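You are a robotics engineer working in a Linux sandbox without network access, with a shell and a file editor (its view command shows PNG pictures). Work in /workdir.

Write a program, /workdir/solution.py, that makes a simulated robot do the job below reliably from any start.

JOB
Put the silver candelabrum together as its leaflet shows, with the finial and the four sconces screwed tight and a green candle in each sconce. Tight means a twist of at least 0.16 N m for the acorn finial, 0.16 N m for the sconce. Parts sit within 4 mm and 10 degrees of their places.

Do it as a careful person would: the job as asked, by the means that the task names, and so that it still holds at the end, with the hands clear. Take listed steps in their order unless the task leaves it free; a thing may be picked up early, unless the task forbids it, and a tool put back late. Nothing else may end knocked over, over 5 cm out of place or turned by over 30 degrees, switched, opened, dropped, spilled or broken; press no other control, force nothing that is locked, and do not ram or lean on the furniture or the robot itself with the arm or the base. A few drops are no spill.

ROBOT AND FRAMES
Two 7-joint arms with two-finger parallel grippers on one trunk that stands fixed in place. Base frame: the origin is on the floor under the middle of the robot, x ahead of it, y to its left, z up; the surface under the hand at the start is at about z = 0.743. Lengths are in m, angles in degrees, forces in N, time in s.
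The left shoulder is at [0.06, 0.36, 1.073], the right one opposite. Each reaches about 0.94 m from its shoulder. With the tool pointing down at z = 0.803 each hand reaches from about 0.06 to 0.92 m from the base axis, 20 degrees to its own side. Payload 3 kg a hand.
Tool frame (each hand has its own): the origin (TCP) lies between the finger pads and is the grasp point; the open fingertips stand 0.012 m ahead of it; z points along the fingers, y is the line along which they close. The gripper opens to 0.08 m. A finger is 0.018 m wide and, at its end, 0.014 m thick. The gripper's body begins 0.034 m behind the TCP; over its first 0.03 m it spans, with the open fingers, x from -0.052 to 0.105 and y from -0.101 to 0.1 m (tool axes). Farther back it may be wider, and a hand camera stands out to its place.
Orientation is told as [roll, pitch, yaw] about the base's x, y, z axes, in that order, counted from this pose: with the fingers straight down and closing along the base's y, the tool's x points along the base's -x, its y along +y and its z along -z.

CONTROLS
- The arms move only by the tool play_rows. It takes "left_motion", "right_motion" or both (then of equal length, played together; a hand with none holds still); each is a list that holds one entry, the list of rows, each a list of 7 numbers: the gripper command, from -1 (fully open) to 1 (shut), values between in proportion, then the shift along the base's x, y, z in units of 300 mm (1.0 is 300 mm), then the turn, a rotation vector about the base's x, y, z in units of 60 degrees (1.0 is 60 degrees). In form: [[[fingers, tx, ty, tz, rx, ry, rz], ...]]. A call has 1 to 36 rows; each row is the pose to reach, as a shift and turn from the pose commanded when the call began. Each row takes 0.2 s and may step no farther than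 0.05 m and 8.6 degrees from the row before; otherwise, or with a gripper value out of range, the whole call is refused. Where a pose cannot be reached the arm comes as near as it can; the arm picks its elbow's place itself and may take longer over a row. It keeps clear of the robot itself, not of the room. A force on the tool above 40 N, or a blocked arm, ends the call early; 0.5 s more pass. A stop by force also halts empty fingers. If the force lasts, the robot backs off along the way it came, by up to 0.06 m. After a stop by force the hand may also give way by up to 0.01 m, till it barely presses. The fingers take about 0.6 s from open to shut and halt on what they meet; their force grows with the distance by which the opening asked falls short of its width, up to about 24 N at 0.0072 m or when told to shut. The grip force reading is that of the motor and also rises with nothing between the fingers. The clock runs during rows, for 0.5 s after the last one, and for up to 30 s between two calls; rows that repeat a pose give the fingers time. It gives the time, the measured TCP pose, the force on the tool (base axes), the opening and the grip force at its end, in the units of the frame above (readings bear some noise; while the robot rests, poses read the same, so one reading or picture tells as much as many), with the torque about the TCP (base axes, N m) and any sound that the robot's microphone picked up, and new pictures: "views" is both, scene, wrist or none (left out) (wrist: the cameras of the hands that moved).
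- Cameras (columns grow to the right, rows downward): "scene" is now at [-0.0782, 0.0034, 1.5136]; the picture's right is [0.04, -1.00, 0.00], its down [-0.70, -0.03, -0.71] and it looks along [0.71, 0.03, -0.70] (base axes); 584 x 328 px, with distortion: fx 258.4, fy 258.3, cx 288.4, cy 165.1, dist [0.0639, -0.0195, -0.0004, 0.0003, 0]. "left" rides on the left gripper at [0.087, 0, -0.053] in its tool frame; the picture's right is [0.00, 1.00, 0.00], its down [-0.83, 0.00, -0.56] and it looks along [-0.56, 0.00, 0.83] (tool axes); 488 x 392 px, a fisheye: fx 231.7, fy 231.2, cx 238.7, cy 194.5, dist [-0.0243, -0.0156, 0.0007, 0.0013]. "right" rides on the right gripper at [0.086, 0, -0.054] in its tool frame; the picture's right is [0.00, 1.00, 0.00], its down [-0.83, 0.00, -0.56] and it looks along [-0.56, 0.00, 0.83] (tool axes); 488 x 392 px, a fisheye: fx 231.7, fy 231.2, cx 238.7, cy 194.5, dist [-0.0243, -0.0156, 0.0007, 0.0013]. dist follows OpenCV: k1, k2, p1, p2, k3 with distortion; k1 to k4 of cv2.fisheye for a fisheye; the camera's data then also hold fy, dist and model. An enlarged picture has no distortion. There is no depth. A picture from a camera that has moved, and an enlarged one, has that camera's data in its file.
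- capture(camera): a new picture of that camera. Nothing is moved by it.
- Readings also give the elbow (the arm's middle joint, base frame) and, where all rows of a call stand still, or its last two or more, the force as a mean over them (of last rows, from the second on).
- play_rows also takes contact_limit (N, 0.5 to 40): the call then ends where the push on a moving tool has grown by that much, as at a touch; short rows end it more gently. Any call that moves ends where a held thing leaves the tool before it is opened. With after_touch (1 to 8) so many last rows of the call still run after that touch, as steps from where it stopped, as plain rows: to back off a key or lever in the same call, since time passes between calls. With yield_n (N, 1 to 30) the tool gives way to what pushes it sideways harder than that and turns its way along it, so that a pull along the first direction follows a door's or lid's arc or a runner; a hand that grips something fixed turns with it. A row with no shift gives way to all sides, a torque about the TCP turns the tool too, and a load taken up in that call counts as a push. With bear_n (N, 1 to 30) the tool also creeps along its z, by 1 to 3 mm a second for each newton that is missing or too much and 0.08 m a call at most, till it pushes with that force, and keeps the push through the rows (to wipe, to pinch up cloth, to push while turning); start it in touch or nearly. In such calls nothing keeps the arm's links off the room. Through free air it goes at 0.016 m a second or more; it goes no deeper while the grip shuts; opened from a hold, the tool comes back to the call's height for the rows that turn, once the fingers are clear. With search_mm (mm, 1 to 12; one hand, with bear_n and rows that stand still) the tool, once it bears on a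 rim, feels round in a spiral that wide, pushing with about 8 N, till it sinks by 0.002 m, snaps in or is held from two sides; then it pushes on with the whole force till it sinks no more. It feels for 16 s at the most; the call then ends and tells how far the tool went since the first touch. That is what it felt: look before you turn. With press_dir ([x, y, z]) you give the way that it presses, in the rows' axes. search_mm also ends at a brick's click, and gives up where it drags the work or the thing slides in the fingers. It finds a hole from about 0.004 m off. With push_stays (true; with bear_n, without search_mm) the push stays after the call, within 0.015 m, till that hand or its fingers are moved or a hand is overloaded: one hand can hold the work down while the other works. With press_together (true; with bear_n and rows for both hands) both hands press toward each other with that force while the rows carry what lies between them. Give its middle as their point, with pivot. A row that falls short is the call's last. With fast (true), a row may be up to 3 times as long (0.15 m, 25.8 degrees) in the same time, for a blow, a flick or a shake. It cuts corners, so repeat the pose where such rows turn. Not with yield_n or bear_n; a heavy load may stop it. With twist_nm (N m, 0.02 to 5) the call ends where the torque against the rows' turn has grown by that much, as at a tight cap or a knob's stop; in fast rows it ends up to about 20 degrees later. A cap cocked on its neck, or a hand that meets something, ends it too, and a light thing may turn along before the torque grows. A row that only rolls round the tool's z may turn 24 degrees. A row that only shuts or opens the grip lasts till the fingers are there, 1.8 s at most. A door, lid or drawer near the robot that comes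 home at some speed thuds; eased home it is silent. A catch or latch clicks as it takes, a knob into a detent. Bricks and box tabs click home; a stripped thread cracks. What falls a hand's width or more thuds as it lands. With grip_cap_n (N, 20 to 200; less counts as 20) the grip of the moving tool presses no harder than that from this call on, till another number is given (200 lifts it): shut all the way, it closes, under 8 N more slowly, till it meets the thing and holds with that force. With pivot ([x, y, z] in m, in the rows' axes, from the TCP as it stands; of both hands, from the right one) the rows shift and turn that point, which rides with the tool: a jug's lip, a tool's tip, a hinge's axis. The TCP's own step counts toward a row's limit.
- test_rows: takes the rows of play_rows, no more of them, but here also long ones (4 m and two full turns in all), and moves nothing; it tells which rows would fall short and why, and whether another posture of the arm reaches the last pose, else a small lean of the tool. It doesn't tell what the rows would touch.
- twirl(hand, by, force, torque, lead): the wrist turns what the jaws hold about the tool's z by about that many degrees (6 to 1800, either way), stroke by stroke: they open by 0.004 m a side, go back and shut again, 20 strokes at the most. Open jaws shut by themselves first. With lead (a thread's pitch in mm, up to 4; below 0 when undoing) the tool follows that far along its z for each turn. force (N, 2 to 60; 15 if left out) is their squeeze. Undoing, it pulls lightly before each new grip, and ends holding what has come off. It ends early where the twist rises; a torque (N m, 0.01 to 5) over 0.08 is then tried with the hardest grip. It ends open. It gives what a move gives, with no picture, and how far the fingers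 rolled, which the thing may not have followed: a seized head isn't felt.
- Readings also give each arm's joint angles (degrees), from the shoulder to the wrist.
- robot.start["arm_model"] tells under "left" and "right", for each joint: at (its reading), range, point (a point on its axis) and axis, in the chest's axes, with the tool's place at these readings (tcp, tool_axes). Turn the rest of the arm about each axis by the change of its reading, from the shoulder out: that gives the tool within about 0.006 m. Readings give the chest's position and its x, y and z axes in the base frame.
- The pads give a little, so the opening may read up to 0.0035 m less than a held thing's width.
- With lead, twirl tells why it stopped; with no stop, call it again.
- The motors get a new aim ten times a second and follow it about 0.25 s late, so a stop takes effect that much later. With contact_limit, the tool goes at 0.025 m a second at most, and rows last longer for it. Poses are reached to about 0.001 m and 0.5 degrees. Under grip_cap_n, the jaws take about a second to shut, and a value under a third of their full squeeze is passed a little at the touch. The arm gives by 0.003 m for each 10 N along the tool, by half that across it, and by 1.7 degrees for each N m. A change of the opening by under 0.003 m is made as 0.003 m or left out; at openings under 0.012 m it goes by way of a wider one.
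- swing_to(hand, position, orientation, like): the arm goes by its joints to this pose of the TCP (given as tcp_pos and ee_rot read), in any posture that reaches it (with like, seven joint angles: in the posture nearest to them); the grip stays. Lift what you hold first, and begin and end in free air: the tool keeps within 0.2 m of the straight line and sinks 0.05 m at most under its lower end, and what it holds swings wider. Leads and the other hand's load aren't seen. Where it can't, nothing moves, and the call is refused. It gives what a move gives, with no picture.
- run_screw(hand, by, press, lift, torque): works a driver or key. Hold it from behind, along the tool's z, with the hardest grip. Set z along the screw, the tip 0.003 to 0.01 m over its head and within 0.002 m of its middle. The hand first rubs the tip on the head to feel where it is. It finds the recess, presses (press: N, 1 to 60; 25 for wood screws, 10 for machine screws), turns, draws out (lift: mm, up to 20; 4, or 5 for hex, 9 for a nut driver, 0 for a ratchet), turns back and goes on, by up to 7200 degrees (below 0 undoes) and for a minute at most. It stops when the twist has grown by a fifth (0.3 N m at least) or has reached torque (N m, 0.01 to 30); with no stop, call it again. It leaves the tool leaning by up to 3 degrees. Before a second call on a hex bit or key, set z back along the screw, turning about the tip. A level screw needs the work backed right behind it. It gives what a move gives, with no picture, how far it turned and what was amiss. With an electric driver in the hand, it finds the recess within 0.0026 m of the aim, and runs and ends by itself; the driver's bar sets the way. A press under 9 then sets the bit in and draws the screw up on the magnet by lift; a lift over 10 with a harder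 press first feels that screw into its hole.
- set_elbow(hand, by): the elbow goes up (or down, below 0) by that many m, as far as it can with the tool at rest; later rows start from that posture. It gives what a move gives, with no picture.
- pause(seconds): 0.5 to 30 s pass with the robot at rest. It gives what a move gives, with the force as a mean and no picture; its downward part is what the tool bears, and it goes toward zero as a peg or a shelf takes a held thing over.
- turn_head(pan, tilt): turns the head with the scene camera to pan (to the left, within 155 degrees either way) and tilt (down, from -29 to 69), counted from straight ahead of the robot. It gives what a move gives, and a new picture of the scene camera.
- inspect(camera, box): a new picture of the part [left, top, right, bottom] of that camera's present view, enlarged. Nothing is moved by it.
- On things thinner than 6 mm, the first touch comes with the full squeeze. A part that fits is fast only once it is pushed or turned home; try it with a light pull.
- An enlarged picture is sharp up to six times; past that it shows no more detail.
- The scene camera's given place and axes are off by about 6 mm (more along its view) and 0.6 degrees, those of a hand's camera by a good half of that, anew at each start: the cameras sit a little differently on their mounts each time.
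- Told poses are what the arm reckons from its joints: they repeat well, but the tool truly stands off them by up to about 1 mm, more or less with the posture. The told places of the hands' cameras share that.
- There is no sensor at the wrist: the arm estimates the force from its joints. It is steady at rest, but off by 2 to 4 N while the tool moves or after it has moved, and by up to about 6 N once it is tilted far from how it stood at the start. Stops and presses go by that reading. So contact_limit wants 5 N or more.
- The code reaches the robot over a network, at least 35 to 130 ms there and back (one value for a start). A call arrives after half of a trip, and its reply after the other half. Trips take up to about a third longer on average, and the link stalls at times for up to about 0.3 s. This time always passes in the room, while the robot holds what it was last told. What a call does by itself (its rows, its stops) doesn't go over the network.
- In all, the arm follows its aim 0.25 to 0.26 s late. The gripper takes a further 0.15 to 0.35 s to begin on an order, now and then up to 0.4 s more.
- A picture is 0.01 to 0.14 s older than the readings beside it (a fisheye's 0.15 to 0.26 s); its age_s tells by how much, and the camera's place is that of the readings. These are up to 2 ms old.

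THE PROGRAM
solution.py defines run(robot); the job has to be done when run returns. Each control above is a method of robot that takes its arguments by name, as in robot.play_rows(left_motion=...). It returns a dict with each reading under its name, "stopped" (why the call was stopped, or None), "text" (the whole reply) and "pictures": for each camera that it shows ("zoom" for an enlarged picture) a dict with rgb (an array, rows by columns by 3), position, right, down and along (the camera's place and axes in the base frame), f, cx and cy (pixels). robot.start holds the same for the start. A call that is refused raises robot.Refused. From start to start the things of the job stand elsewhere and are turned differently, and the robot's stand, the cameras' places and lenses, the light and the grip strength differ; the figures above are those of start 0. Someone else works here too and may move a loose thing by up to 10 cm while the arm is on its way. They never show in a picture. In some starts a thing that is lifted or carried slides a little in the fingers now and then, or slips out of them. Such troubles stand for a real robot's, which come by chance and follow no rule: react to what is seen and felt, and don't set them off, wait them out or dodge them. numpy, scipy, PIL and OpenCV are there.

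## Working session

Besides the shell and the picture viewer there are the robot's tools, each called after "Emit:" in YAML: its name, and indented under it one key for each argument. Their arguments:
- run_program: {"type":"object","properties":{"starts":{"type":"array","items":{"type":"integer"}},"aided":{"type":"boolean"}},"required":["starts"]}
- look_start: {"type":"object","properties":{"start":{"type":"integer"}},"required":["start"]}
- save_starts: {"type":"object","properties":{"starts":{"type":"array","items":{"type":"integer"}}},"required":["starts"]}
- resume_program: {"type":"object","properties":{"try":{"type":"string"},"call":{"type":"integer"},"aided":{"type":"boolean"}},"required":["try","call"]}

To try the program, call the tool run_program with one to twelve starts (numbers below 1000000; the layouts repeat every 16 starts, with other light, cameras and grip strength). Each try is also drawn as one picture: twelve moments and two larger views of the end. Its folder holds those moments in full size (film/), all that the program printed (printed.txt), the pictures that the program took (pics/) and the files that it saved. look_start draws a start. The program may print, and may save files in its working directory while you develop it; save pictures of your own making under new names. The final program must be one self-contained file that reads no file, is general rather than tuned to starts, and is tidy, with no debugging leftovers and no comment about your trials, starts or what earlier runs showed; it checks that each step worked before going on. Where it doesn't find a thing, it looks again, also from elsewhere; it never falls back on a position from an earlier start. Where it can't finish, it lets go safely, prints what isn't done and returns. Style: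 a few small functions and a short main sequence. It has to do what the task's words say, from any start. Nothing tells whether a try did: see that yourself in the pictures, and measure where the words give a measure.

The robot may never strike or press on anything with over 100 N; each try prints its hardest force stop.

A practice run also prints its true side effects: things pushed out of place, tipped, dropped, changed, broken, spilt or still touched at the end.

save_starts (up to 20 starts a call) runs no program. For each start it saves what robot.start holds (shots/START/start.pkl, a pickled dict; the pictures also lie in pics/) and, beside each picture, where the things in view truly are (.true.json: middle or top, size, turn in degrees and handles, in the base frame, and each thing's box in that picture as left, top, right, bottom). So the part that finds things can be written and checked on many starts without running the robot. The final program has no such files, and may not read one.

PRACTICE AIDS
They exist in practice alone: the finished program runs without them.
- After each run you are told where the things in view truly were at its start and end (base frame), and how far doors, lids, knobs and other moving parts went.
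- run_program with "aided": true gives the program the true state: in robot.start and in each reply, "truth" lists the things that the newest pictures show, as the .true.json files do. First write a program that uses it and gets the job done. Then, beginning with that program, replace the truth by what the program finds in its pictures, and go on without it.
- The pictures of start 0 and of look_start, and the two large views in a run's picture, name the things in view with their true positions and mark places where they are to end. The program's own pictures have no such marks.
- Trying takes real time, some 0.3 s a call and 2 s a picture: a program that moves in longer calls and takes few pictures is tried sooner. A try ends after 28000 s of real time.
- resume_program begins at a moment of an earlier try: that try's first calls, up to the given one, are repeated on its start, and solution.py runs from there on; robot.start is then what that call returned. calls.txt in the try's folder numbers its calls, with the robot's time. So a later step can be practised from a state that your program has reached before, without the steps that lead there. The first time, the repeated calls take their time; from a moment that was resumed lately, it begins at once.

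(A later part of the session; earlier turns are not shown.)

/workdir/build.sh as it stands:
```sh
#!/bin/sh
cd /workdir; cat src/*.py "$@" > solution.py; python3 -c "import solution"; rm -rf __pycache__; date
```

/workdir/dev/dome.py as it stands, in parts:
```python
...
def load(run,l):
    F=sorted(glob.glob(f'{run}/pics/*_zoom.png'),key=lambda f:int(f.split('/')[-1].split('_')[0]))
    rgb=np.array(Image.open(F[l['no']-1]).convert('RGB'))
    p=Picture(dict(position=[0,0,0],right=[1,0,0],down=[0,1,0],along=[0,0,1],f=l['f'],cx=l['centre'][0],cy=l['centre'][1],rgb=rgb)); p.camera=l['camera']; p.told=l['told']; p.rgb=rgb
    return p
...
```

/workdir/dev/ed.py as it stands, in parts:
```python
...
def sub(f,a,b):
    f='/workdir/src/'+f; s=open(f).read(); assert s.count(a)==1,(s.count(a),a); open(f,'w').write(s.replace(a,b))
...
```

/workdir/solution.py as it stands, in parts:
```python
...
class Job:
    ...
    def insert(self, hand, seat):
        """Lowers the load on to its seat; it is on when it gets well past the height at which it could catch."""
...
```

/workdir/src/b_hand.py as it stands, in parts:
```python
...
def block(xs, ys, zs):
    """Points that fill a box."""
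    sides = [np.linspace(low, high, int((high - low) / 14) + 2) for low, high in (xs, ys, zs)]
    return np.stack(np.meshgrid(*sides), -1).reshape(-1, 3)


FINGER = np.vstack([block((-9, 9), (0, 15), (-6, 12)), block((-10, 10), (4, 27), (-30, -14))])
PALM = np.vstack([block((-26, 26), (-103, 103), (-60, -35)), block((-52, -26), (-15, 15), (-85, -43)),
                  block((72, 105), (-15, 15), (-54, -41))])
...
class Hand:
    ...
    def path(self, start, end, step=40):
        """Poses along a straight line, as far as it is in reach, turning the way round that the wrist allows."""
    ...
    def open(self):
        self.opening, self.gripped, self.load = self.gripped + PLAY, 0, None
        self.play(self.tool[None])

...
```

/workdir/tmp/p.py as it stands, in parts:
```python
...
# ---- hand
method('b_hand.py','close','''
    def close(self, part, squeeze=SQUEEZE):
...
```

Emit:
run_program:
  starts: [400,402,405,314,52004,390]
  aided: true

```text
start 400: the program ran to its end; ended at 952 s after 469 calls; force stops 0; side effects: none; picture: runs/062_start400/film.png
truly, at the start (base frame, m): candelabrum foot middle [0.712, 0.133, 0.816], turned -82.0 degrees; baluster stem middle [0.649, 0.259, 0.781], turned -79.0 degrees; four-armed branch middle [0.778, 0.331, 0.768], turned -103.0 degrees; drip pan middle [0.63, 0.018, 0.751], turned -75.0 degrees; green candle middle [0.597, -0.184, 0.801], turned -86.0 degrees; drip pan middle [0.705, 0.007, 0.751], turned -101.0 degrees; green candle middle [0.657, -0.18, 0.801], turned -86.0 degrees; drip pan middle [0.776, 0.0, 0.751], turned -82.0 degrees; green candle middle [0.717, -0.176, 0.801], turned -86.0 degrees; drip pan middle [0.868, 0.027, 0.751], turned -94.0 degrees; green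 candle middle [0.777, -0.172, 0.801], turned -86.0 degrees; acorn finial middle [0.627, 0.372, 0.765], turned -104.0 degrees; sconce middle [0.565, 0.003, 0.765], turned -106.0 degrees; sconce middle [0.725, -0.109, 0.765], turned -74.0 degrees; sconce middle [0.776, -0.072, 0.765], turned -53.0 degrees; sconce middle [0.866, -0.075, 0.765], turned -72.0 degrees
truly, at the end (base frame, m): candelabrum foot middle [0.683, -0.452, 0.816], turned -129.0 degrees; baluster stem middle [0.682, -0.451, 0.811], turned -121.0 degrees; four-armed branch middle [0.683, -0.452, 0.868], turned -128.0 degrees; drip pan middle [0.768, -0.441, 0.887], turned 10.0 degrees; green candle middle [0.597, -0.184, 0.801], turned -86.0 degrees; drip pan middle [0.693, -0.535, 0.887], turned -70.0 degrees; green candle middle [0.657, -0.18, 0.801], turned -86.0 degrees; drip pan middle [0.6, -0.463, 0.887], turned -37.0 degrees; green candle middle [0.717, -0.176, 0.801], turned -86.0 degrees; drip pan middle [0.868, 0.027, 0.751], turned -94.0 degrees; green candle middle [0.777, -0.172, 0.801], turned -86.0 degrees; acorn finial middle [0.627, 0.372, 0.765], turned -104.0 degrees; sconce middle [0.565, 0.003, 0.765], turned -106.0 degrees; sconce middle [0.725, -0.109, 0.765], turned -74.0 degrees; sconce middle [0.776, -0.072, 0.765], turned -53.0 degrees; sconce middle [0.866, -0.075, 0.765], turned -72.0 degrees
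Setback: the fingers missed the pan
Setback: the pan has slipped
Setback: the pan has slipped

start 402: the program ran to its end; ended at 809 s after 409 calls; force stops 1, the hardest at 46 N; side effects: none; picture: runs/062_start402/film.png
truly, at the start (base frame, m): candelabrum foot middle [0.759, 0.094, 0.802], turned -75.0 degrees; baluster stem middle [0.636, 0.208, 0.767], turned -94.0 degrees; four-armed branch middle [0.813, 0.285, 0.754], turned -102.0 degrees; drip pan middle [0.654, -0.04, 0.737], turned -88.0 degrees; green candle middle [0.625, -0.182, 0.787], turned -94.0 degrees; drip pan middle [0.611, 0.092, 0.737], turned -124.0 degrees; green candle middle [0.685, -0.186, 0.787], turned -94.0 degrees; drip pan middle [0.729, -0.043, 0.737], turned -91.0 degrees; green candle middle [0.745, -0.19, 0.787], turned -94.0 degrees; drip pan middle [0.831, -0.029, 0.737], turned -120.0 degrees; green candle middle [0.804, -0.194, 0.787], turned -94.0 degrees; acorn finial middle [0.589, 0.296, 0.751], turned -114.0 degrees; sconce middle [0.605, -0.099, 0.751], turned -108.0 degrees; sconce middle [0.651, 0.02, 0.751], turned -111.0 degrees; sconce middle [0.733, -0.112, 0.751], turned -108.0 degrees; sconce middle [0.923, -0.138, 0.751], turned -120.0 degrees
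truly, at the end (base frame, m): candelabrum foot middle [0.647, -0.464, 0.802], turned -102.0 degrees; baluster stem middle [0.646, -0.463, 0.797], turned -169.0 degrees; four-armed branch middle [0.647, -0.464, 0.854], turned 169.0 degrees; drip pan middle [0.576, -0.51, 0.873], turned -155.0 degrees; green candle middle [0.625, -0.182, 0.787], turned -94.0 degrees; drip pan middle [0.718, -0.416, 0.873], turned -155.0 degrees; green candle middle [0.685, -0.186, 0.787], turned -94.0 degrees; drip pan middle [0.694, -0.533, 0.873], turned 125.0 degrees; green candle middle [0.745, -0.19, 0.787], turned -94.0 degrees; drip pan middle [0.831, -0.029, 0.737], turned -120.0 degrees; green candle middle [0.804, -0.194, 0.787], turned -94.0 degrees; acorn finial middle [0.589, 0.296, 0.751], turned -114.0 degrees; sconce middle [0.605, -0.099, 0.751], turned -108.0 degrees; sconce middle [0.632, 0.073, 0.751], turned -103.0 degrees; sconce middle [0.733, -0.112, 0.751], turned -108.0 degrees; sconce middle [0.923, -0.138, 0.751], turned -120.0 degrees

start 405: the program ran to its end; ended at 709 s after 358 calls; force stops 0; side effects: none; picture: runs/062_start405/film.png
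truly, at the start (base frame, m): candelabrum foot middle [0.781, 0.106, 0.811], turned -93.0 degrees; baluster stem middle [0.623, 0.203, 0.776], turned -84.0 degrees; four-armed branch middle [0.786, 0.299, 0.763], turned -80.0 degrees; drip pan middle [0.639, -0.085, 0.746], turned -100.0 degrees; green candle middle [0.643, -0.182, 0.796], turned -83.0 degrees; drip pan middle [0.646, 0.068, 0.746], turned -54.0 degrees; green candle middle [0.703, -0.174, 0.796], turned -83.0 degrees; drip pan middle [0.722, -0.014, 0.746], turned -88.0 degrees; green candle middle [0.762, -0.166, 0.796], turned -83.0 degrees; drip pan middle [0.832, -0.031, 0.746], turned -121.0 degrees; green candle middle [0.822, -0.159, 0.796], turned -83.0 degrees; acorn finial middle [0.677, 0.253, 0.76], turned -85.0 degrees; sconce middle [0.573, -0.009, 0.76], turned -54.0 degrees; sconce middle [0.717, -0.096, 0.76], turned -94.0 degrees; sconce middle [0.814, -0.1, 0.76], turned -84.0 degrees; sconce middle [0.902, -0.115, 0.76], turned -87.0 degrees
truly, at the end (base frame, m): candelabrum foot middle [0.665, -0.453, 0.811], turned -130.0 degrees; baluster stem middle [0.665, -0.452, 0.806], turned -121.0 degrees; four-armed branch middle [0.665, -0.453, 0.863], turned -130.0 degrees; drip pan middle [0.58, -0.461, 0.882], turned -83.0 degrees; green candle middle [0.643, -0.182, 0.796], turned -83.0 degrees; drip pan middle [0.749, -0.445, 0.882], turned -81.0 degrees; green candle middle [0.703, -0.174, 0.796], turned -83.0 degrees; drip pan middle [0.672, -0.536, 0.882], turned -90.0 degrees; green candle middle [0.762, -0.166, 0.796], turned -83.0 degrees; drip pan middle [0.832, -0.031, 0.746], turned -121.0 degrees; green candle middle [0.822, -0.159, 0.796], turned -83.0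 degrees; acorn finial middle [0.677, 0.253, 0.76], turned -85.0 degrees; sconce middle [0.573, -0.009, 0.76], turned -54.0 degrees; sconce middle [0.717, -0.096, 0.76], turned -94.0 degrees; sconce middle [0.814, -0.1, 0.76], turned -84.0 degrees; sconce middle [0.902, -0.115, 0.76], turned -87.0 degrees

start 314: the program ran to its end; ended at 754 s after 374 calls; force stops 0; side effects: none; picture: runs/062_start314/film.png
truly, at the start (base frame, m): candelabrum foot middle [0.727, 0.016, 0.809], turned -78.0 degrees; baluster stem middle [0.642, 0.19, 0.773], turned -80.0 degrees; four-armed branch middle [0.846, 0.209, 0.76], turned -88.0 degrees; drip pan middle [0.556, -0.076, 0.743], turned -84.0 degrees; green candle middle [0.554, -0.288, 0.793], turned -74.0 degrees; drip pan middle [0.68, -0.099, 0.743], turned -98.0 degrees; green candle middle [0.611, -0.271, 0.793], turned -74.0 degrees; drip pan middle [0.775, -0.105, 0.743], turned -95.0 degrees; green candle middle [0.669, -0.254, 0.793], turned -74.0 degrees; drip pan middle [0.861, -0.052, 0.743], turned -97.0 degrees; green candle middle [0.726, -0.237, 0.793], turned -74.0 degrees; acorn finial middle [0.579, 0.237, 0.757], turned -90.0 degrees; sconce middle [0.552, -0.147, 0.757], turned -66.0 degrees; sconce middle [0.63, -0.16, 0.757], turned -97.0 degrees; sconce middle [0.715, -0.168, 0.757], turned -95.0 degrees; sconce middle [0.795, -0.169, 0.757], turned -119.0 degrees
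truly, at the end (base frame, m): candelabrum foot middle [0.598, -0.561, 0.809], turned -117.0 degrees; baluster stem middle [0.599, -0.561, 0.803], turned -146.0 degrees; four-armed branch middle [0.598, -0.561, 0.86], turned -116.0 degrees; drip pan middle [0.678, -0.533, 0.879], turned 134.0 degrees; green candle middle [0.554, -0.288, 0.793], turned -74.0 degrees; drip pan middle [0.626, -0.642, 0.879], turned -165.0 degrees; green candle middle [0.611, -0.271, 0.793], turned -74.0 degrees; drip pan middle [0.519, -0.59, 0.879], turned 100.0 degrees; green candle middle [0.669, -0.254, 0.793], turned -74.0 degrees; drip pan middle [0.861, -0.052, 0.743], turned -97.0 degrees; green candle middle [0.726, -0.237, 0.793], turned -74.0 degrees; acorn finial middle [0.579, 0.237, 0.757], turned -90.0 degrees; sconce middle [0.552, -0.147, 0.757], turned -66.0 degrees; sconce middle [0.63, -0.16, 0.757], turned -97.0 degrees; sconce middle [0.715, -0.168, 0.757], turned -95.0 degrees; sconce middle [0.795, -0.169, 0.757], turned -119.0 degrees

start 52004: the program ran to its end; ended at 780 s after 377 calls; force stops 0; side effects: none; picture: runs/062_start52004/film.png
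truly, at the start (base frame, m): candelabrum foot middle [0.517, 0.513, 0.818], turned -62.0 degrees; baluster stem middle [0.355, 0.568, 0.783], turned -74.0 degrees; four-armed branch middle [0.437, 0.735, 0.77], turned -72.0 degrees; drip pan middle [0.414, 0.432, 0.753], turned -64.0 degrees; green candle middle [0.588, 0.224, 0.803], turned -58.0 degrees; drip pan middle [0.586, 0.417, 0.753], turned -46.0 degrees; green candle middle [0.639, 0.256, 0.803], turned -58.0 degrees; drip pan middle [0.646, 0.463, 0.753], turned -51.0 degrees; green candle middle [0.69, 0.287, 0.803], turned -58.0 degrees; drip pan middle [0.631, 0.602, 0.753], turned -78.0 degrees; green candle middle [0.741, 0.319, 0.803], turned -58.0 degrees; acorn finial middle [0.305, 0.635, 0.767], turned -32.0 degrees; sconce middle [0.548, 0.292, 0.767], turned -35.0 degrees; sconce middle [0.6, 0.35, 0.767], turned -64.0 degrees; sconce middle [0.705, 0.422, 0.767], turned -33.0 degrees; sconce middle [0.753, 0.458, 0.767], turned -32.0 degrees
truly, at the end (base frame, m): candelabrum foot middle [0.508, 0.582, 0.818], turned -72.0 degrees; baluster stem middle [0.508, 0.582, 0.813], turned -43.0 degrees; four-armed branch middle [0.508, 0.582, 0.87], turned -72.0 degrees; drip pan middle [0.546, 0.658, 0.889], turned 64.0 degrees; green candle middle [0.588, 0.224, 0.803], turned -58.0 degrees; drip pan middle [0.47, 0.507, 0.889], turned -87.0 degrees; green candle middle [0.639, 0.256, 0.803], turned -58.0 degrees; drip pan middle [0.583, 0.545, 0.889], turned -34.0 degrees; green candle middle [0.69, 0.287, 0.803], turned -58.0 degrees; drip pan middle [0.463, 0.665, 0.753], turned 4.0 degrees; green candle middle [0.741, 0.319, 0.803], turned -58.0 degrees; acorn finial middle [0.305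, 0.635, 0.767], turned -32.0 degrees; sconce middle [0.548, 0.292, 0.767], turned -35.0 degrees; sconce middle [0.6, 0.35, 0.767], turned -64.0 degrees; sconce middle [0.705, 0.422, 0.767], turned -33.0 degrees; sconce middle [0.753, 0.458, 0.767], turned -32.0 degrees
Setback: the pan has slipped

start 390: the program ran to its end; ended at 886 s after 433 calls; force stops 0; side effects: none; picture: runs/062_start390/film.png
truly, at the start (base frame, m): candelabrum foot middle [0.541, -0.497, 0.804], turned -123.0 degrees; baluster stem middle [0.633, -0.36, 0.769], turned -143.0 degrees; four-armed branch middle [0.751, -0.432, 0.756], turned -125.0 degrees; drip pan middle [0.385, -0.525, 0.739], turned -111.0 degrees; green candle middle [0.295, -0.618, 0.789], turned -141.0 degrees; drip pan middle [0.434, -0.578, 0.739], turned -137.0 degrees; green candle middle [0.332, -0.665, 0.789], turned -141.0 degrees; drip pan middle [0.485, -0.628, 0.739], turned -129.0 degrees; green candle middle [0.37, -0.712, 0.789], turned -141.0 degrees; drip pan middle [0.594, -0.64, 0.739], turned -122.0 degrees; green candle middle [0.407, -0.758, 0.789], turned -141.0 degrees; acorn finial middle [0.65, -0.265, 0.753], turned -129.0 degrees; sconce middle [0.331, -0.475, 0.753], turned -120.0 degrees; sconce middle [0.365, -0.603, 0.753], turned -130.0 degrees; sconce middle [0.454, -0.69, 0.753], turned -140.0 degrees; sconce middle [0.515, -0.787, 0.753], turned -127.0 degrees
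truly, at the end (base frame, m): candelabrum foot middle [0.07, -0.874, 0.804], turned -179.0 degrees; baluster stem middle [0.069, -0.874, 0.799], turned 168.0 degrees; four-armed branch middle [0.07, -0.874, 0.856], turned -179.0 degrees; drip pan middle [0.011, -0.936, 0.875], turned -135.0 degrees; green candle middle [0.295, -0.618, 0.789], turned -141.0 degrees; drip pan middle [0.009, -0.815, 0.875], turned 151.0 degrees; green candle middle [0.332, -0.665, 0.789], turned -141.0 degrees; drip pan middle [0.485, -0.628, 0.739], turned -129.0 degrees; green candle middle [0.37, -0.712, 0.789], turned -141.0 degrees; drip pan middle [0.132, -0.932, 0.875], turned -178.0 degrees; green candle middle [0.407, -0.758, 0.789], turned -141.0 degrees; acorn finial middle [0.65, -0.265, 0.753], turned -129.0 degrees; sconce middle [0.331, -0.475, 0.753], turned -120.0 degrees; sconce middle [0.365, -0.603, 0.753], turned -130.0 degrees; sconce middle [0.454, -0.69, 0.753], turned -140.0 degrees; sconce middle [0.515, -0.787, 0.753], turned -127.0 degrees
Setback: the foot has slipped
Setback: the branch has slipped
Setback: the pan has slipped
```

```bash
cd /workdir && cp tmp/solution_056.py solution.py; for r in runs/062*; do echo == $r; grep "STOP\|STOOD\|OVERT\|MISHAP\|SHORT\|MOUNTED\|SWING" $r/trace.txt | cut -c1-190; done
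```

```text
== runs/062_start314
[43 107s]   STOP play_rows stopped in row 14 (right hand): the force on the tool changed by as much as was asked; the commanded pose now lies on the row's line, as far along as the tool got 
[43 107s]   SHORT right [ 0.599 -0.561  0.851] [ 0.1 -0.2  3.3] [ 0.2 -0.   0.1] [-11.6, 23.7, -8.7, 121.7, 6.1, 35.1, 2.1]
[162 346s] OVERTURNED [ 0.566 -0.054  0.738] [([0.565, -0.049, 0.743], 180)]
[191 406s] STOOD [ 0.579 -0.03   0.738] [([0.577, -0.024, 0.743], 0)]
[221 459s] MOUNTED True
[242 500s] OVERTURNED [ 0.578 -0.048  0.738] [([0.577, -0.047, 0.743], 180)]
[271 559s] STOOD [ 0.572 -0.054  0.738] [([0.574, -0.05, 0.743], 0)]
[297 608s] MOUNTED True
[317 649s] OVERTURNED [ 0.613 -0.06   0.738] []
[344 702s] STOOD [ 0.608 -0.054  0.738] [([0.605, -0.047, 0.743], 0)]
[371 750s] MOUNTED True
== runs/062_start390
[39 92s]   STOP play_rows ng left the tool; the commanded pose is now the measured one [1.6, -1.5, 1.8] [0.2, -1.1, -0.7]
[39 92s] MISHAP the foot has slipped
[97 231s]   STOP play_rows stopped in row 23 (right hand): the force on the tool changed by as much as was asked; the commanded pose now lies on the row's line, as far along as the tool got 
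[97 231s]   SHORT right [ 0.07  -0.874  0.807] [ 0.3 -0.4  3. ] [ 0.1 -0.  -0.2] [-52.8, 35.6, -29.6, 115.9, -9.5, 57.2, -40.0]
[120 273s]   STOP play_rows ng left the tool; the commanded pose is now the measured one [0.2, -1.3, 0.5] [1.3, -1.0, 1.8]
[120 273s] MISHAP the branch has slipped
[158 361s]   STOP play_rows stopped in row 24 (right hand): the force on the tool changed by as much as was asked; the commanded pose now lies on the row's line, as far along as the tool got
[158 361s]   SHORT right [ 0.07  -0.874  0.861] [-0.5 -0.2  6.7] [-0.2 -0.2  0.1] [-65.2, 15.0, -22.9, 134.7, 12.3, 31.7, -9.2]
[183 408s] OVERTURNED [ 0.523 -0.454  0.733] []
[211 462s] STOOD [ 0.51  -0.413  0.733] [([0.516, -0.411, 0.739], 0)]
[230 495s]   STOP play_rows ng left the tool; the commanded pose is now the measured one [1.3, -1.7, -0.3] [1.6, -1.0, -0.7]
[230 495s] MISHAP the pan has slipped
[272 583s] MOUNTED True
[293 625s] OVERTURNED [ 0.44  -0.447  0.733] [([0.441, -0.447, 0.739], 180)]
[320 678s] STOOD [ 0.461 -0.452  0.733] [([0.467, -0.454, 0.739], 0)]
[353 736s] MOUNTED True
[374 779s] OVERTURNED [ 0.481 -0.498  0.733] [([0.484, -0.494, 0.739], 180)]
[401 832s] STOOD [ 0.469 -0.497  0.733] [([0.476, -0.5, 0.739], 0)]
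[429 879s] MOUNTED True
== runs/062_start400
[18 27s]   SHORT right [0.662 0.038 0.91 ] [-45.5 -30.5   0.8] [ 0.  -0.1 -0.1] [28.2, 65.6, 13.9, 37.2, -10.9, 113.0, 3.4]
[92 201s]   STOP play_rows stopped in row 23 (right hand): the force on the tool changed by as much as was asked; the commanded pose now lies on the row's line, as far along as the tool got 
[152 316s] MISHAP the fingers missed the pan
[186 392s] OVERTURNED [0.624 0.095 0.747] [([0.623, 0.095, 0.751], 180)]
[214 445s] STOOD [0.623 0.11  0.747] [([0.618, 0.112, 0.751], 0)]
[231 476s]   STOP play_rows ng left the tool; the commanded pose is now the measured one [0.7, 1.3, 0.6] [0.7, -0.8, -0.8]
[231 476s] MISHAP the pan has slipped
[270 560s] MOUNTED True
[291 606s] OVERTURNED [ 0.61  -0.628  0.747] [([0.61, -0.63, 0.751], 180)]
[319 660s] STOOD [ 0.609 -0.616  0.747] [([0.609, -0.62, 0.751], 0)]
[344 703s] MOUNTED True
[385 784s] OVERTURNED [ 0.629 -0.067  0.747] [([0.629, -0.067, 0.751], 180)]
[412 839s] STOOD [ 0.643 -0.09   0.747] [([0.642, -0.087, 0.751], 0)]
[424 862s]   STOP play_rows ng left the tool; the commanded pose is now the measured one [0.6, 2.2, 0.3] [0.4, 0.4, 0.2]
[424 862s] MISHAP the pan has slipped
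[466 947s] MOUNTED True
== runs/062_start402
[18 27s]   SHORT right [ 0.688 -0.017  0.91 ] [-42.1 -22.1   0.1] [-0.2  0.  -0. ] [23.8, 66.0, 13.3, 36.4, -10.3, 113.4, 3.4]
[91 198s]   STOP play_rows stopped in row 23 (right hand): the force on the tool changed by as much as was asked; the commanded pose now lies on the row's line, as far along as the tool got 
[91 198s]   SHORT right [ 0.648 -0.464  0.806] [-0.5  0.4  4.5] [-0.2  0.1 -0.2] [0.3, 51.4, -14.4, 79.0, 11.1, 86.6, -5.1]
[168 351s] OVERTURNED [ 0.585 -0.65   0.733] [([0.584, -0.652, 0.737], 180)]
[198 417s] STOOD [0.623 0.117 0.733] [([0.62, 0.119, 0.737], 0)]
[222 462s] MOUNTED True
[242 502s] OVERTURNED [0.617 0.118 0.733] []
[267 548s] STOOD [0.605 0.1   0.733] [([0.601, 0.102, 0.737], 0)]
[294 596s] MOUNTED True
[344 688s]   STOP play_rows stopped in row 11 (right hand): the force on the tool changed by as much as was asked; the commanded pose now lies on the row's line, as far along as the tool got
[344 688s]   SHORT right [ 0.601 -0.027  0.783] [0.1 1.1 8. ] [ 0.2 -0.4  0.7] [63.6, 77.2, -23.8, 60.0, -42.6, 100.7, -46.5]
[348 694s] OVERTURNED [ 0.598 -0.017  0.733] [([0.597, -0.015, 0.737], 180)]
[372 746s]   STOP play_rows stopped in row 11 (right hand): the force on the tool changed by as much as was asked; the commanded pose now lies on the row's line, as far along as the tool got
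[372 746s]   SHORT right [ 0.591 -0.032  0.784] [0.6 1.3 7.4] [ 0.4 -0.9  0.6] [74.4, 82.5, -42.1, 62.9, -23.7, 95.7, -51.8]
[373 747s]   STOP play_rows stopped in row 6 (right hand): the force on the tool passed its limit at 46 N (the readings are from after the stop); the commanded pose is now the measured one [
[376 751s] STOOD [ 0.589 -0.023  0.733] [([0.585, -0.018, 0.737], 0)]
[406 804s] MOUNTED True
== runs/062_start405
[18 28s]   SHORT right [ 0.677 -0.065  0.91 ] [-15.6  -6.5   0. ] [ 0.1  0.  -0.1] [21.7, 65.5, 10.4, 37.1, -8.2, 113.0, 2.6]
[148 301s] OVERTURNED [0.605 0.085 0.742] []
[173 349s] STOOD [0.608 0.106 0.742] [([0.603, 0.112, 0.746], 0)]
[201 400s] MOUNTED True
[221 446s] OVERTURNED [ 0.596 -0.642  0.742] [([0.596, -0.641, 0.746], 180)]
[249 507s] STOOD [0.632 0.106 0.742] [([0.626, 0.109, 0.746], 0)]
[279 561s] MOUNTED True
[299 601s] OVERTURNED [0.638 0.089 0.742] [([0.632, 0.09, 0.746], 180)]
[326 653s] STOOD [0.604 0.118 0.742] [([0.6, 0.122, 0.746], 0)]
[355 705s] MOUNTED True
== runs/062_start52004
[4 11s]   SHORT left [0.829 0.002 1.1  ] [-75.5  35.6  -0.1] [-0.1  0.  -0.2] [18.3, 51.2, 17.1, 37.4, -13.3, 92.6, 65.4]
[66 147s]   STOP play_rows stopped in row 22 (left hand): the force on the tool changed by as much as was asked; the commanded pose now lies on the row's line, as far along as the tool got [
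[66 147s]   SHORT left [0.508 0.582 0.822] [-0.4 -0.4  4.2] [-0.3  0.  -0.2] [-47.7, 35.4, 23.4, 108.2, -13.3, 75.0, 8.4]
[139 290s] OVERTURNED [0.332 0.731 0.748] [([0.333, 0.732, 0.753], 180)]
[167 350s] STOOD [0.336 0.735 0.748] [([0.339, 0.739, 0.753], 0)]
[189 390s] MOUNTED True
[201 418s]   SHORT left [0.739 0.202 1.008] [-10.4   2.9   0.8] [0.1 0.2 0. ] [3.5, 58.5, 27.6, 37.7, -23.1, 113.3, -179.6]
[211 444s] OVERTURNED [0.325 0.721 0.748] [([0.327, 0.723, 0.753], 180)]
[238 501s] STOOD [0.323 0.727 0.748] [([0.325, 0.734, 0.753], 0)]
[256 536s]   STOP play_rows ng left the tool; the commanded pose is now the measured one [-0.4, -0.1, 0.7] [0.2, -0.8, -0.1]
[256 536s] MISHAP the pan has slipped
[260 544s]   SHORT left [ 0.829 -0.     1.1  ] [-76.8  36.1  -0.1] [-0.2  0.1 -0.1] [19.0, 52.0, 16.1, 35.7, -12.6, 93.5, 65.6]
[294 612s] MOUNTED True
[315 661s] OVERTURNED [0.332 0.731 0.748] []
[344 722s] STOOD [0.303 0.713 0.748] [([0.307, 0.718, 0.753], 0)]
[374 776s] MOUNTED True
```

```bash
cd /workdir && awk '$1>=342 && $1<=346 || $1>=370 && $1<=375' runs/062_start402/joints.txt; cat > dev/fk.py <<'E'
import pickle,sys,re,glob,numpy as np
from scipy.spatial.transform import Rotation as R
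np.set_printoptions(suppress=True,precision=0,linewidth=200)
S=pickle.load(open('shots/300/start.pkl','rb'))
def fk(side,q):
    m=S['arm_model'][side]; J=m['joints']
    P=[np.array(j['point'],float) for j in J]+[np.array(m['tcp'],float)]; A=[np.array(j['axis'],float) for j in J]
    for i,j in enumerate(J):
        r=R.from_rotvec(A[i]*np.radians(q[i]-j['at']))
        for k in range(i+1,8): P[k]=P[i]+r.apply(P[k]-P[i])
        for k in range(i+1,7): A[k]=r.apply(A[k])
    return np.array(P),np.array(A)
if __name__=='__main__':
  for d in sorted(glob.glob('runs/06[12]*')):
    rows=[l for l in open(d+'/joints.txt')]
    lv=float([l for l in open(d+'/trace.txt') if 'SURVEY' in l][0].split()[3])
    prev=None
    for l in rows:
        v=[np.array(x.replace(',',' ').split(),float) for x in re.findall(r'\[([^\]]*)\]',l)]
        z=R.from_euler('xyz',v[1],degrees=True).as_matrix()[2,2]; w=float(l.split()[-1])
        if z<.2 and w>.055 and prev and prev<.05 and v[0][2]<lv+.09:
            side='left' if l.split()[2]=='l' else 'right'; P,A=fk(side,v[2]); P=P-P[-1]+v[0]
            print(d[5:],l.split()[0],v[2],'h',(P[3:,2]-lv)*1e3,'a6z',round(A[5][2],2))
        prev=w
E
python3 dev/fk.py
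```

```text
342 play_ r [ 0.601 -0.028  0.807] [  9  86 116] [ 64  75 -24  62 -43 101 -47] [-4.2, -0.4, 2.8] 0.0468
343 play_ r [ 0.601 -0.027  0.807] [  9  86 116] [ 64  75 -24  62 -43 101 -47] [-4.3, -0.3, 2.8] 0.0468
344 play_ r [ 0.601 -0.026  0.791] [  1  86 108] [ 64  77 -24  60 -43 101 -46] [-5.6, -0.6, 6.4] 0.0468
345 play_ r [ 0.601 -0.026  0.791] [  4  85 111] [ 64  77 -24  60 -43 100 -47] [-5.5, 0.0, 6.4] 0.0468
346 play_ r [ 0.601 -0.026  0.791] [  4  85 111] [ 64  77 -24  60 -43 100 -46] [-5.3, 0.0, 2.2] 0.0629
370 play_ r [ 0.591 -0.032  0.807] [ -2  86 103] [ 75  81 -43  65 -24  96 -53] [-5.4, -1.5, 2.6] 0.0451
371 play_ r [ 0.591 -0.032  0.807] [ -2  86 103] [ 75  81 -43  65 -24  96 -53] [-5.6, -1.8, 2.4] 0.0451
372 play_ r [ 0.592 -0.031  0.791] [-7 85 98] [ 74  82 -42  63 -24  96 -52] [-5.7, -0.5, 1.2] 0.0451
373 play_ r [ 0.591 -0.031  0.792] [ -2  85 103] [ 74  83 -42  63 -24  96 -52] [-6.7, 0.0, 3.1] 0.0451
374 play_ r [ 0.591 -0.032  0.792] [  0  86 105] [ 74  83 -42  62 -24  96 -52] [-5.6, -0.2, 1.7] 0.0622
375 play_ r [ 0.592 -0.031  0.878] [ -1  86 104] [ 78  72 -44  73 -28  96 -55] [-4.9, -1.1, 2.4] 0.0622Traceback (most recent call last):
  File "/workdir/dev/fk.py", line 22, in <module>
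    side='left' if l.split()[2]=='l' else 'right'; P,A=fk(side,v[2]); P=P-P[-1]+v[0]
                                                       ~~^^^^^^^^^^^
  File "/workdir/dev/fk.py", line 6, in fk
    m=S['arm_model'][side]; J=m['joints']
                              ~^^^^^^^^^^
KeyError: 'joints'
```

```bash
cd /workdir && python3 -c "
import pickle
S=pickle.load(open('shots/300/start.pkl','rb')); print(S['arm_model']['right'])"
```

```text
{'at': [7.99, -2.93, 4.8, 135.09, 0.28, 47.85, 12.54], 'range': [[-164.0, 164.0], [-99.0, 99.0], [-164.0, 164.0], [6.0, 174.0], [-164.0, 164.0], [-33.0, 179.0], [-209.0, 119.0]], 'point': [[0.06, -0.36, 0.0], [0.06, -0.36, 0.0], [0.044, -0.3622, 0.3156], [0.1243, -0.344, 0.3198], [0.4561, -0.2696, 0.1232], [0.4561, -0.2696, 0.1232], [0.542, -0.2505, 0.0162]], 'axis': [[0.0, 0.0, 1.0], [-0.1389, 0.9903, 0.0], [-0.0507, -0.0071, 0.9987], [-0.2212, 0.9752, -0.0043], [0.7235, 0.1612, -0.6713], [-0.2179, 0.976, -0.0006], [-0.0001, -0.0006, -1.0]], 'slides': [False, False, False, False, False, False, False], 'tcp': [0.542, -0.2506, -0.0838], 'tool_axes': [[-1.0, -0.0008, 0.0001], [-0.0008, 1.0, -0.0006], [-0.0001, -0.0006, -1.0]]}
```

```bash
cd /workdir && sed -i "s/J=m\['joints'\]/J=[dict(point=p,axis=a,at=t) for p,a,t in zip(m['point'],m['axis'],m['at'])]/" dev/fk.py && python3 dev/fk.py
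```

```text
061_start61014 48 [-54.  54. -13. 102.   6. 111.  -8.] h [463. 154. 154.  59.  51.] a6z -0.14
061_start61014 89 [-66.  54.  -6. 101.   3. 112.  -3.] h [463. 152. 152.  58.  52.] a6z -0.06
061_start61014 135 [-55.  57. -18.  99.   8. 113. -12.] h [453. 152. 152.  59.  52.] a6z -0.2
061_start61014 177 [-26.  76. -52. 102.  28. 121. -39.] h [368. 133. 133.  58.  51.] a6z -0.62
061_start61014 223 [-30.  83. -56.  87.  31. 130. -39.] h [339. 141. 141.  65.  58.] a6z -0.63
061_start61014 264 [-31.  83. -54.  84.  30. 130. -37.] h [337. 134. 134.  57.  51.] a6z -0.6
061_start61016 47 [  9.  81. -24.  49.  49. 139.  16.] h [313. 149. 149.  57.  50.] a6z 0.27
061_start61016 126 [ 20.  86. -43.  53.  -2. 124. -44.] h [299. 132. 132.  60.  51.] a6z -0.7
061_start61016 166 [ 26.  87. -48.  59.  -1. 119. -48.] h [300. 123. 123.  58.  51.] a6z -0.75
061_start61016 205 [ 10.  76.  -9.  56. -28. 126. -29.] h [337. 144. 144.  59.  50.] a6z -0.48
061_start61018 45 [ -7.  72. -18.  66.  47. 130.  16.] h [361. 146. 146.  56.  50.] a6z 0.28
061_start61018 83 [  8.  79. -22.  54. -14. 128. -32.] h [324. 141. 141.  59.  51.] a6z -0.52
061_start61018 193 [-18.  76.   3.  56.  25. 130.  22.] h [342. 147. 147.  57.  50.] a6z 0.36
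061_start61018 281 [-18.  77.  -2.  53.  25. 134.  18.] h [331. 147. 147.  57.  50.] a6z 0.29
061_start61018 319 [  0.  79. -22.  53.  13. 138. -12.] h [326. 148. 148.  56.  50.] a6z -0.2
062_start314 160 [ 48.  76.   0.  56. -53. 119. -37.] h [331. 136. 136.  58.  51.] a6z -0.59
062_start314 189 [ 69.  86. -40.  52. -21. 107. -52.] h [294. 123. 123.  60.  51.] a6z -0.79
062_start314 240 [ 51.  75.  -5.  59. -52. 113. -38.] h [342. 136. 136.  59.  51.] a6z -0.62
062_start314 269 [ 76.  86. -48.  63. -13. 102. -54.] h [303. 117. 117.  58.  51.] a6z -0.8
062_start314 315 [ 51.  79. -10.  53. -52. 111. -44.] h [319. 127. 127.  56.  50.] a6z -0.68
062_start314 342 [ 72.  86. -46.  59. -19.  98. -55.] h [299. 119. 119.  59.  51.] a6z -0.81
062_start390 181 [  9.  79. -34.  59.  20. 137. -18.] h [329. 147. 147.  57.  51.] a6z -0.32
062_start390 209 [ 26.  84. -50.  67.  29. 136. -31.] h [324. 142. 142.  58.  51.] a6z -0.5
062_start390 291 [-32.  61.  21.  91. -10. 118.  13.] h [428. 150. 150.  57.  50.] a6z 0.23
062_start390 318 [ 22.  74. -43.  82.  23. 127. -27.] h [368. 146. 146.  59.  51.] a6z -0.46
062_start390 372 [-16.  66.  -1.  74.  -1. 126.  -2.] h [394. 153. 153.  58.  51.] a6z -0.03
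062_start390 399 [ 17.  80. -48.  76.  26. 131. -31.] h [344. 141. 141.  58.  51.] a6z -0.51
062_start400 184 [ 78.  76. -38.  73. -54.  67. -47.] h [340. 124. 124.  57.  51.] a6z -0.72
062_start400 212 [ 64.  81. -18.  50. -63.  90. -52.] h [296. 118. 118.  57.  52.] a6z -0.78
062_start400 289 [-37.  81. -13.  46.  67. 126.  38.] h [293. 133. 133.  58.  51.] a6z 0.63
062_start400 317 [-38.  79.  -7.  49.  60. 124.  38.] h [305. 135. 135.  59.  52.] a6z 0.62
062_start400 383 [ 48.  78.  -8.  52. -55. 111. -45.] h [310. 129. 129.  58.  51.] a6z -0.7
062_start400 410 [ 45.  81.  -7.  46. -56. 114. -46.] h [290. 127. 127.  59.  52.] a6z -0.73
062_start402 166 [-37.  79. -17.  53.  69. 125.  35.] h [322. 137. 137.  58.  51.] a6z 0.57
062_start402 196 [  47.   74.   14.   64. -101.   93.  -43.] h [349. 127. 127.  57.  50.] a6z -0.69
062_start402 240 [ 65.  79. -17.  55. -66.  85. -50.] h [321. 125. 125.  59.  51.] a6z -0.75
062_start402 265 [ 67.  82. -22.  52. -56.  90. -50.] h [310. 121. 121.  57.  50.] a6z -0.77
062_start402 346 [ 64.  77. -24.  60. -43. 100. -46.] h [335. 135. 135.  66.  58.] a6z -0.73
062_start402 374 [ 74.  83. -42.  62. -24.  96. -52.] h [320. 130. 130.  68.  59.] a6z -0.79
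062_start405 146 [ 62.  74. -10.  62. -70.  92. -45.] h [338. 124. 124.  56.  50.] a6z -0.7
062_start405 171 [ 62.  78. -10.  54. -69.  92. -48.] h [318. 126. 126.  60.  51.] a6z -0.75
062_start405 219 [-41.  75.  -7.  57.  62. 119.  36.] h [330. 137. 137.  59.  51.] a6z 0.6
062_start405 247 [ 49.  70.   9.  68. -97.  89. -42.] h [357. 131. 131.  58.  50.] a6z -0.68
062_start405 297 [ 54.  81.  -2.  49. -79.  96. -49.] h [300. 117. 117.  55.  50.] a6z -0.76
062_start405 324 [ 58.  79.  -1.  51. -78.  96. -48.] h [308. 124. 124.  59.  51.] a6z -0.75
062_start52004 137 [-58.  67.   4.  69.  -1. 130.   4.] h [371. 152. 152.  57.  50.] a6z -0.05
062_start52004 165 [-47.  69.  -8.  65.   0. 132.  -7.] h [358. 153. 153.  58.  51.] a6z 0.13
062_start52004 209 [-52.  65.  -1.  74.  -2. 127.  -3.] h [389. 153. 153.  58.  51.] a6z 0.04
062_start52004 236 [-52.  66.  -3.  72.   1. 129.  -2.] h [381. 151. 151.  57.  52.] a6z 0.04
062_start52004 313 [-47.  67.  -9.  69.   3. 130.  -5.] h [369. 154. 154.  58.  50.] a6z 0.11
062_start52004 342 [-44.  63. -14.  80.   8. 125.  -8.] h [398. 151. 151.  57.  50.] a6z 0.13
```

```bash
cd /workdir && grep -n "SPOT\|PICK" runs/062_start402/trace.txt | tail -12; grep "SURVEY" runs/061_start61014/trace.txt | tail -1; grep -n "SPOT\|OVERT" runs/061_start61014/trace.txt | tail -6; python3 - <<'E'
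import sys; sys.path.insert(0,'dev')
from ed import sub
sub('b_hand.py','block((-26, 26), (-103, 103), (-60, -35))','block((-26, 26), (-103, 103), (-102, -35))')
E
./build.sh; python3 dev/spot.py '05[0-5]*' '04[3-9]*' 2>&1 | tail -50; cp tmp/solution_056.py solution.py
```

```text
47:[227 472s] PICK right pan [ 0.729 -0.043  0.749] y95 t26
48:[233 484s] SPOT [0.617 0.118 0.733]
52:[252 518s] PICK right pan [0.616 0.12  0.749] y31 t26
54:[260 535s] SPOT [0.605 0.1   0.733]
58:[275 561s] PICK right pan [0.6   0.103 0.746] y39 t0
65:[298 604s] PICK right sconce [0.65  0.021 0.761] y50 t0
66:[304 616s] SPOT [0.629 0.078 0.733]
71:[332 662s] PICK right pan [ 0.655 -0.039  0.749] y152 t26
72:[338 674s] SPOT [ 0.598 -0.017  0.733]
78:[358 714s] PICK right pan [ 0.597 -0.014  0.749] y179 t26
80:[366 732s] SPOT [ 0.589 -0.023  0.733]
87:[387 770s] PICK right pan [ 0.585 -0.017  0.746] y34 t0
[237 493s] SURVEY 0.7301 [0.73] 16 fo[ 0.541 -0.498] pa[ 0.386 -0.526] pa[ 0.434 -0.579] pa[ 0.485 -0.629] pa[ 0.157 -0.748] sc[ 0.331 -0.475] sc[ 0.365 -0.603] sc[ 0.454 -0.691] sc[ 0.515 -0.787] br[ 0.75  -0.432] st[ 0.632 -0.36 ] ca[ 0.407 -0.758] ca[ 0.37  -0.711] ca[ 0.333 -0.665] ca[ 0.295 -0.618] fi[ 0.65  -0.267]
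31:[169 378s] SPOT [ 0.137 -0.689  0.73 ]
36:[194 421s] SPOT [ 0.16  -0.744  0.73 ]
39:[214 457s] SPOT [ 0.154 -0.741  0.73 ]
42:[225 477s] OVERTURNED [ 0.154 -0.741  0.73 ] [([0.156, -0.747, 0.735], 180)]
50:[256 559s] SPOT [ 0.168 -0.749  0.73 ]
55:[281 603s] SPOT [ 0.167 -0.742  0.73 ]
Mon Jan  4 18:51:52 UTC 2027
runs/043_start304 5 3 [0.634 0.097] 0.1
runs/043_start306 -1 106 [ 0.607 -0.687] 0.2
runs/043_start307 -6 4 [ 0.606 -0.031] 0.4
runs/043_start311 -3 5 [0.585 0.036] 0.1
runs/043_start312 -3 2 [ 0.588 -0.077] 0.1
runs/043_start313 -6 4 [ 0.586 -0.063] 0.3
runs/043_start314 -4 4 [ 0.562 -0.059] 0.3
runs/043_start315 -6 2 [ 0.601 -0.063] 0.3
runs/043_start373 47 107 [0.237 0.703] 0.1
runs/043_start390 -49 5 [ 0.501 -0.493] 0.1
runs/047_start400 4 3 [0.627 0.092] 0.1
runs/047_start401 4 2 [0.578 0.033] 0.1
runs/047_start402 -1 106 [ 0.561 -0.653] 0.3
runs/047_start403 -6 4 [ 0.538 -0.347] 0.1
runs/047_start404 -4 2 [ 0.589 -0.072] 0.1
runs/047_start405 1 4 [0.591 0.162] 0.4
runs/047_start406 -5 5 [ 0.56  -0.724] 0.3
runs/047_start407 -4 5 [0.629 0.032] 0.1
runs/047_start415 6 3 [0.589 0.086] 0.1
runs/047_start420 -3 2 [ 0.608 -0.076] 0.1
runs/047_start421 2 4 [ 0.612 -0.667] 0.3
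runs/047_start422 -4 5 [ 0.619 -0.004] 0.1
runs/053_start314 -4 4 [ 0.583 -0.064] 0.3
runs/053_start373 47 107 [0.272 0.666] 0.1
runs/053_start405 1 4 [ 0.617 -0.665] 0.2
runs/053_start420 -3 2 [ 0.587 -0.087] 0.1
runs/053_start52004 42 107 [0.284 0.64 ] 0.1
runs/053_start52011 -5 2 [ 0.592 -0.039] 0.2
runs/055_start406 -5 5 [ 0.554 -0.754] 0.3
runs/055_start421 2 4 [ 0.588 -0.653] 0.4
runs/055_start52011 -5 2 [ 0.59  -0.066] 0.3
```

```bash
cd /workdir && awk '$1>=218 && $1<=224' runs/061_start61014/joints.txt; sed -n '219,223p' runs/061_start61014/calls.txt | cut -c1-300; ./build.sh dev/flip.py
```

```text
218 play_ r [ 0.151 -0.73   0.81 ] [ -5  86 -82] [-28  82 -58  89  29 131 -41] [0.0, -0.5, 2.4] 0.0459
219 play_ r [ 0.152 -0.731  0.804] [  1  86 -76] [-29  82 -58  89  30 131 -41] [-0.3, -0.9, 2.4] 0.0459
220 play_ r [ 0.152 -0.731  0.804] [ -4  86 -81] [-29  82 -58  89  30 131 -40] [-1.0, 0.1, 1.4] 0.0459
221 play_ r [ 0.152 -0.733  0.789] [ -3  86 -80] [-30  83 -57  87  31 130 -39] [-1.8, -0.5, 3.4] 0.0459
222 play_ r [ 0.152 -0.733  0.788] [ -3  86 -80] [-30  83 -56  87  31 130 -39] [-0.9, -0.5, 3.8] 0.0459
223 play_ r [ 0.152 -0.733  0.788] [ -3  86 -80] [-30  83 -56  87  31 130 -39] [-1.0, -0.5, 4.0] 0.062
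224 play_ r [ 0.152 -0.733  0.873] [ -3  86 -80] [-26  75 -61  93  23 133 -43] [-0.8, -0.2, 2.7] 0.062
219 468.2 s play_rows
220 469.3 s play_rows
221 471.8 s play_rows
222 474.0 s play_rows
223 475.1 s play_rows
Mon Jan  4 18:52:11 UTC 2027
```

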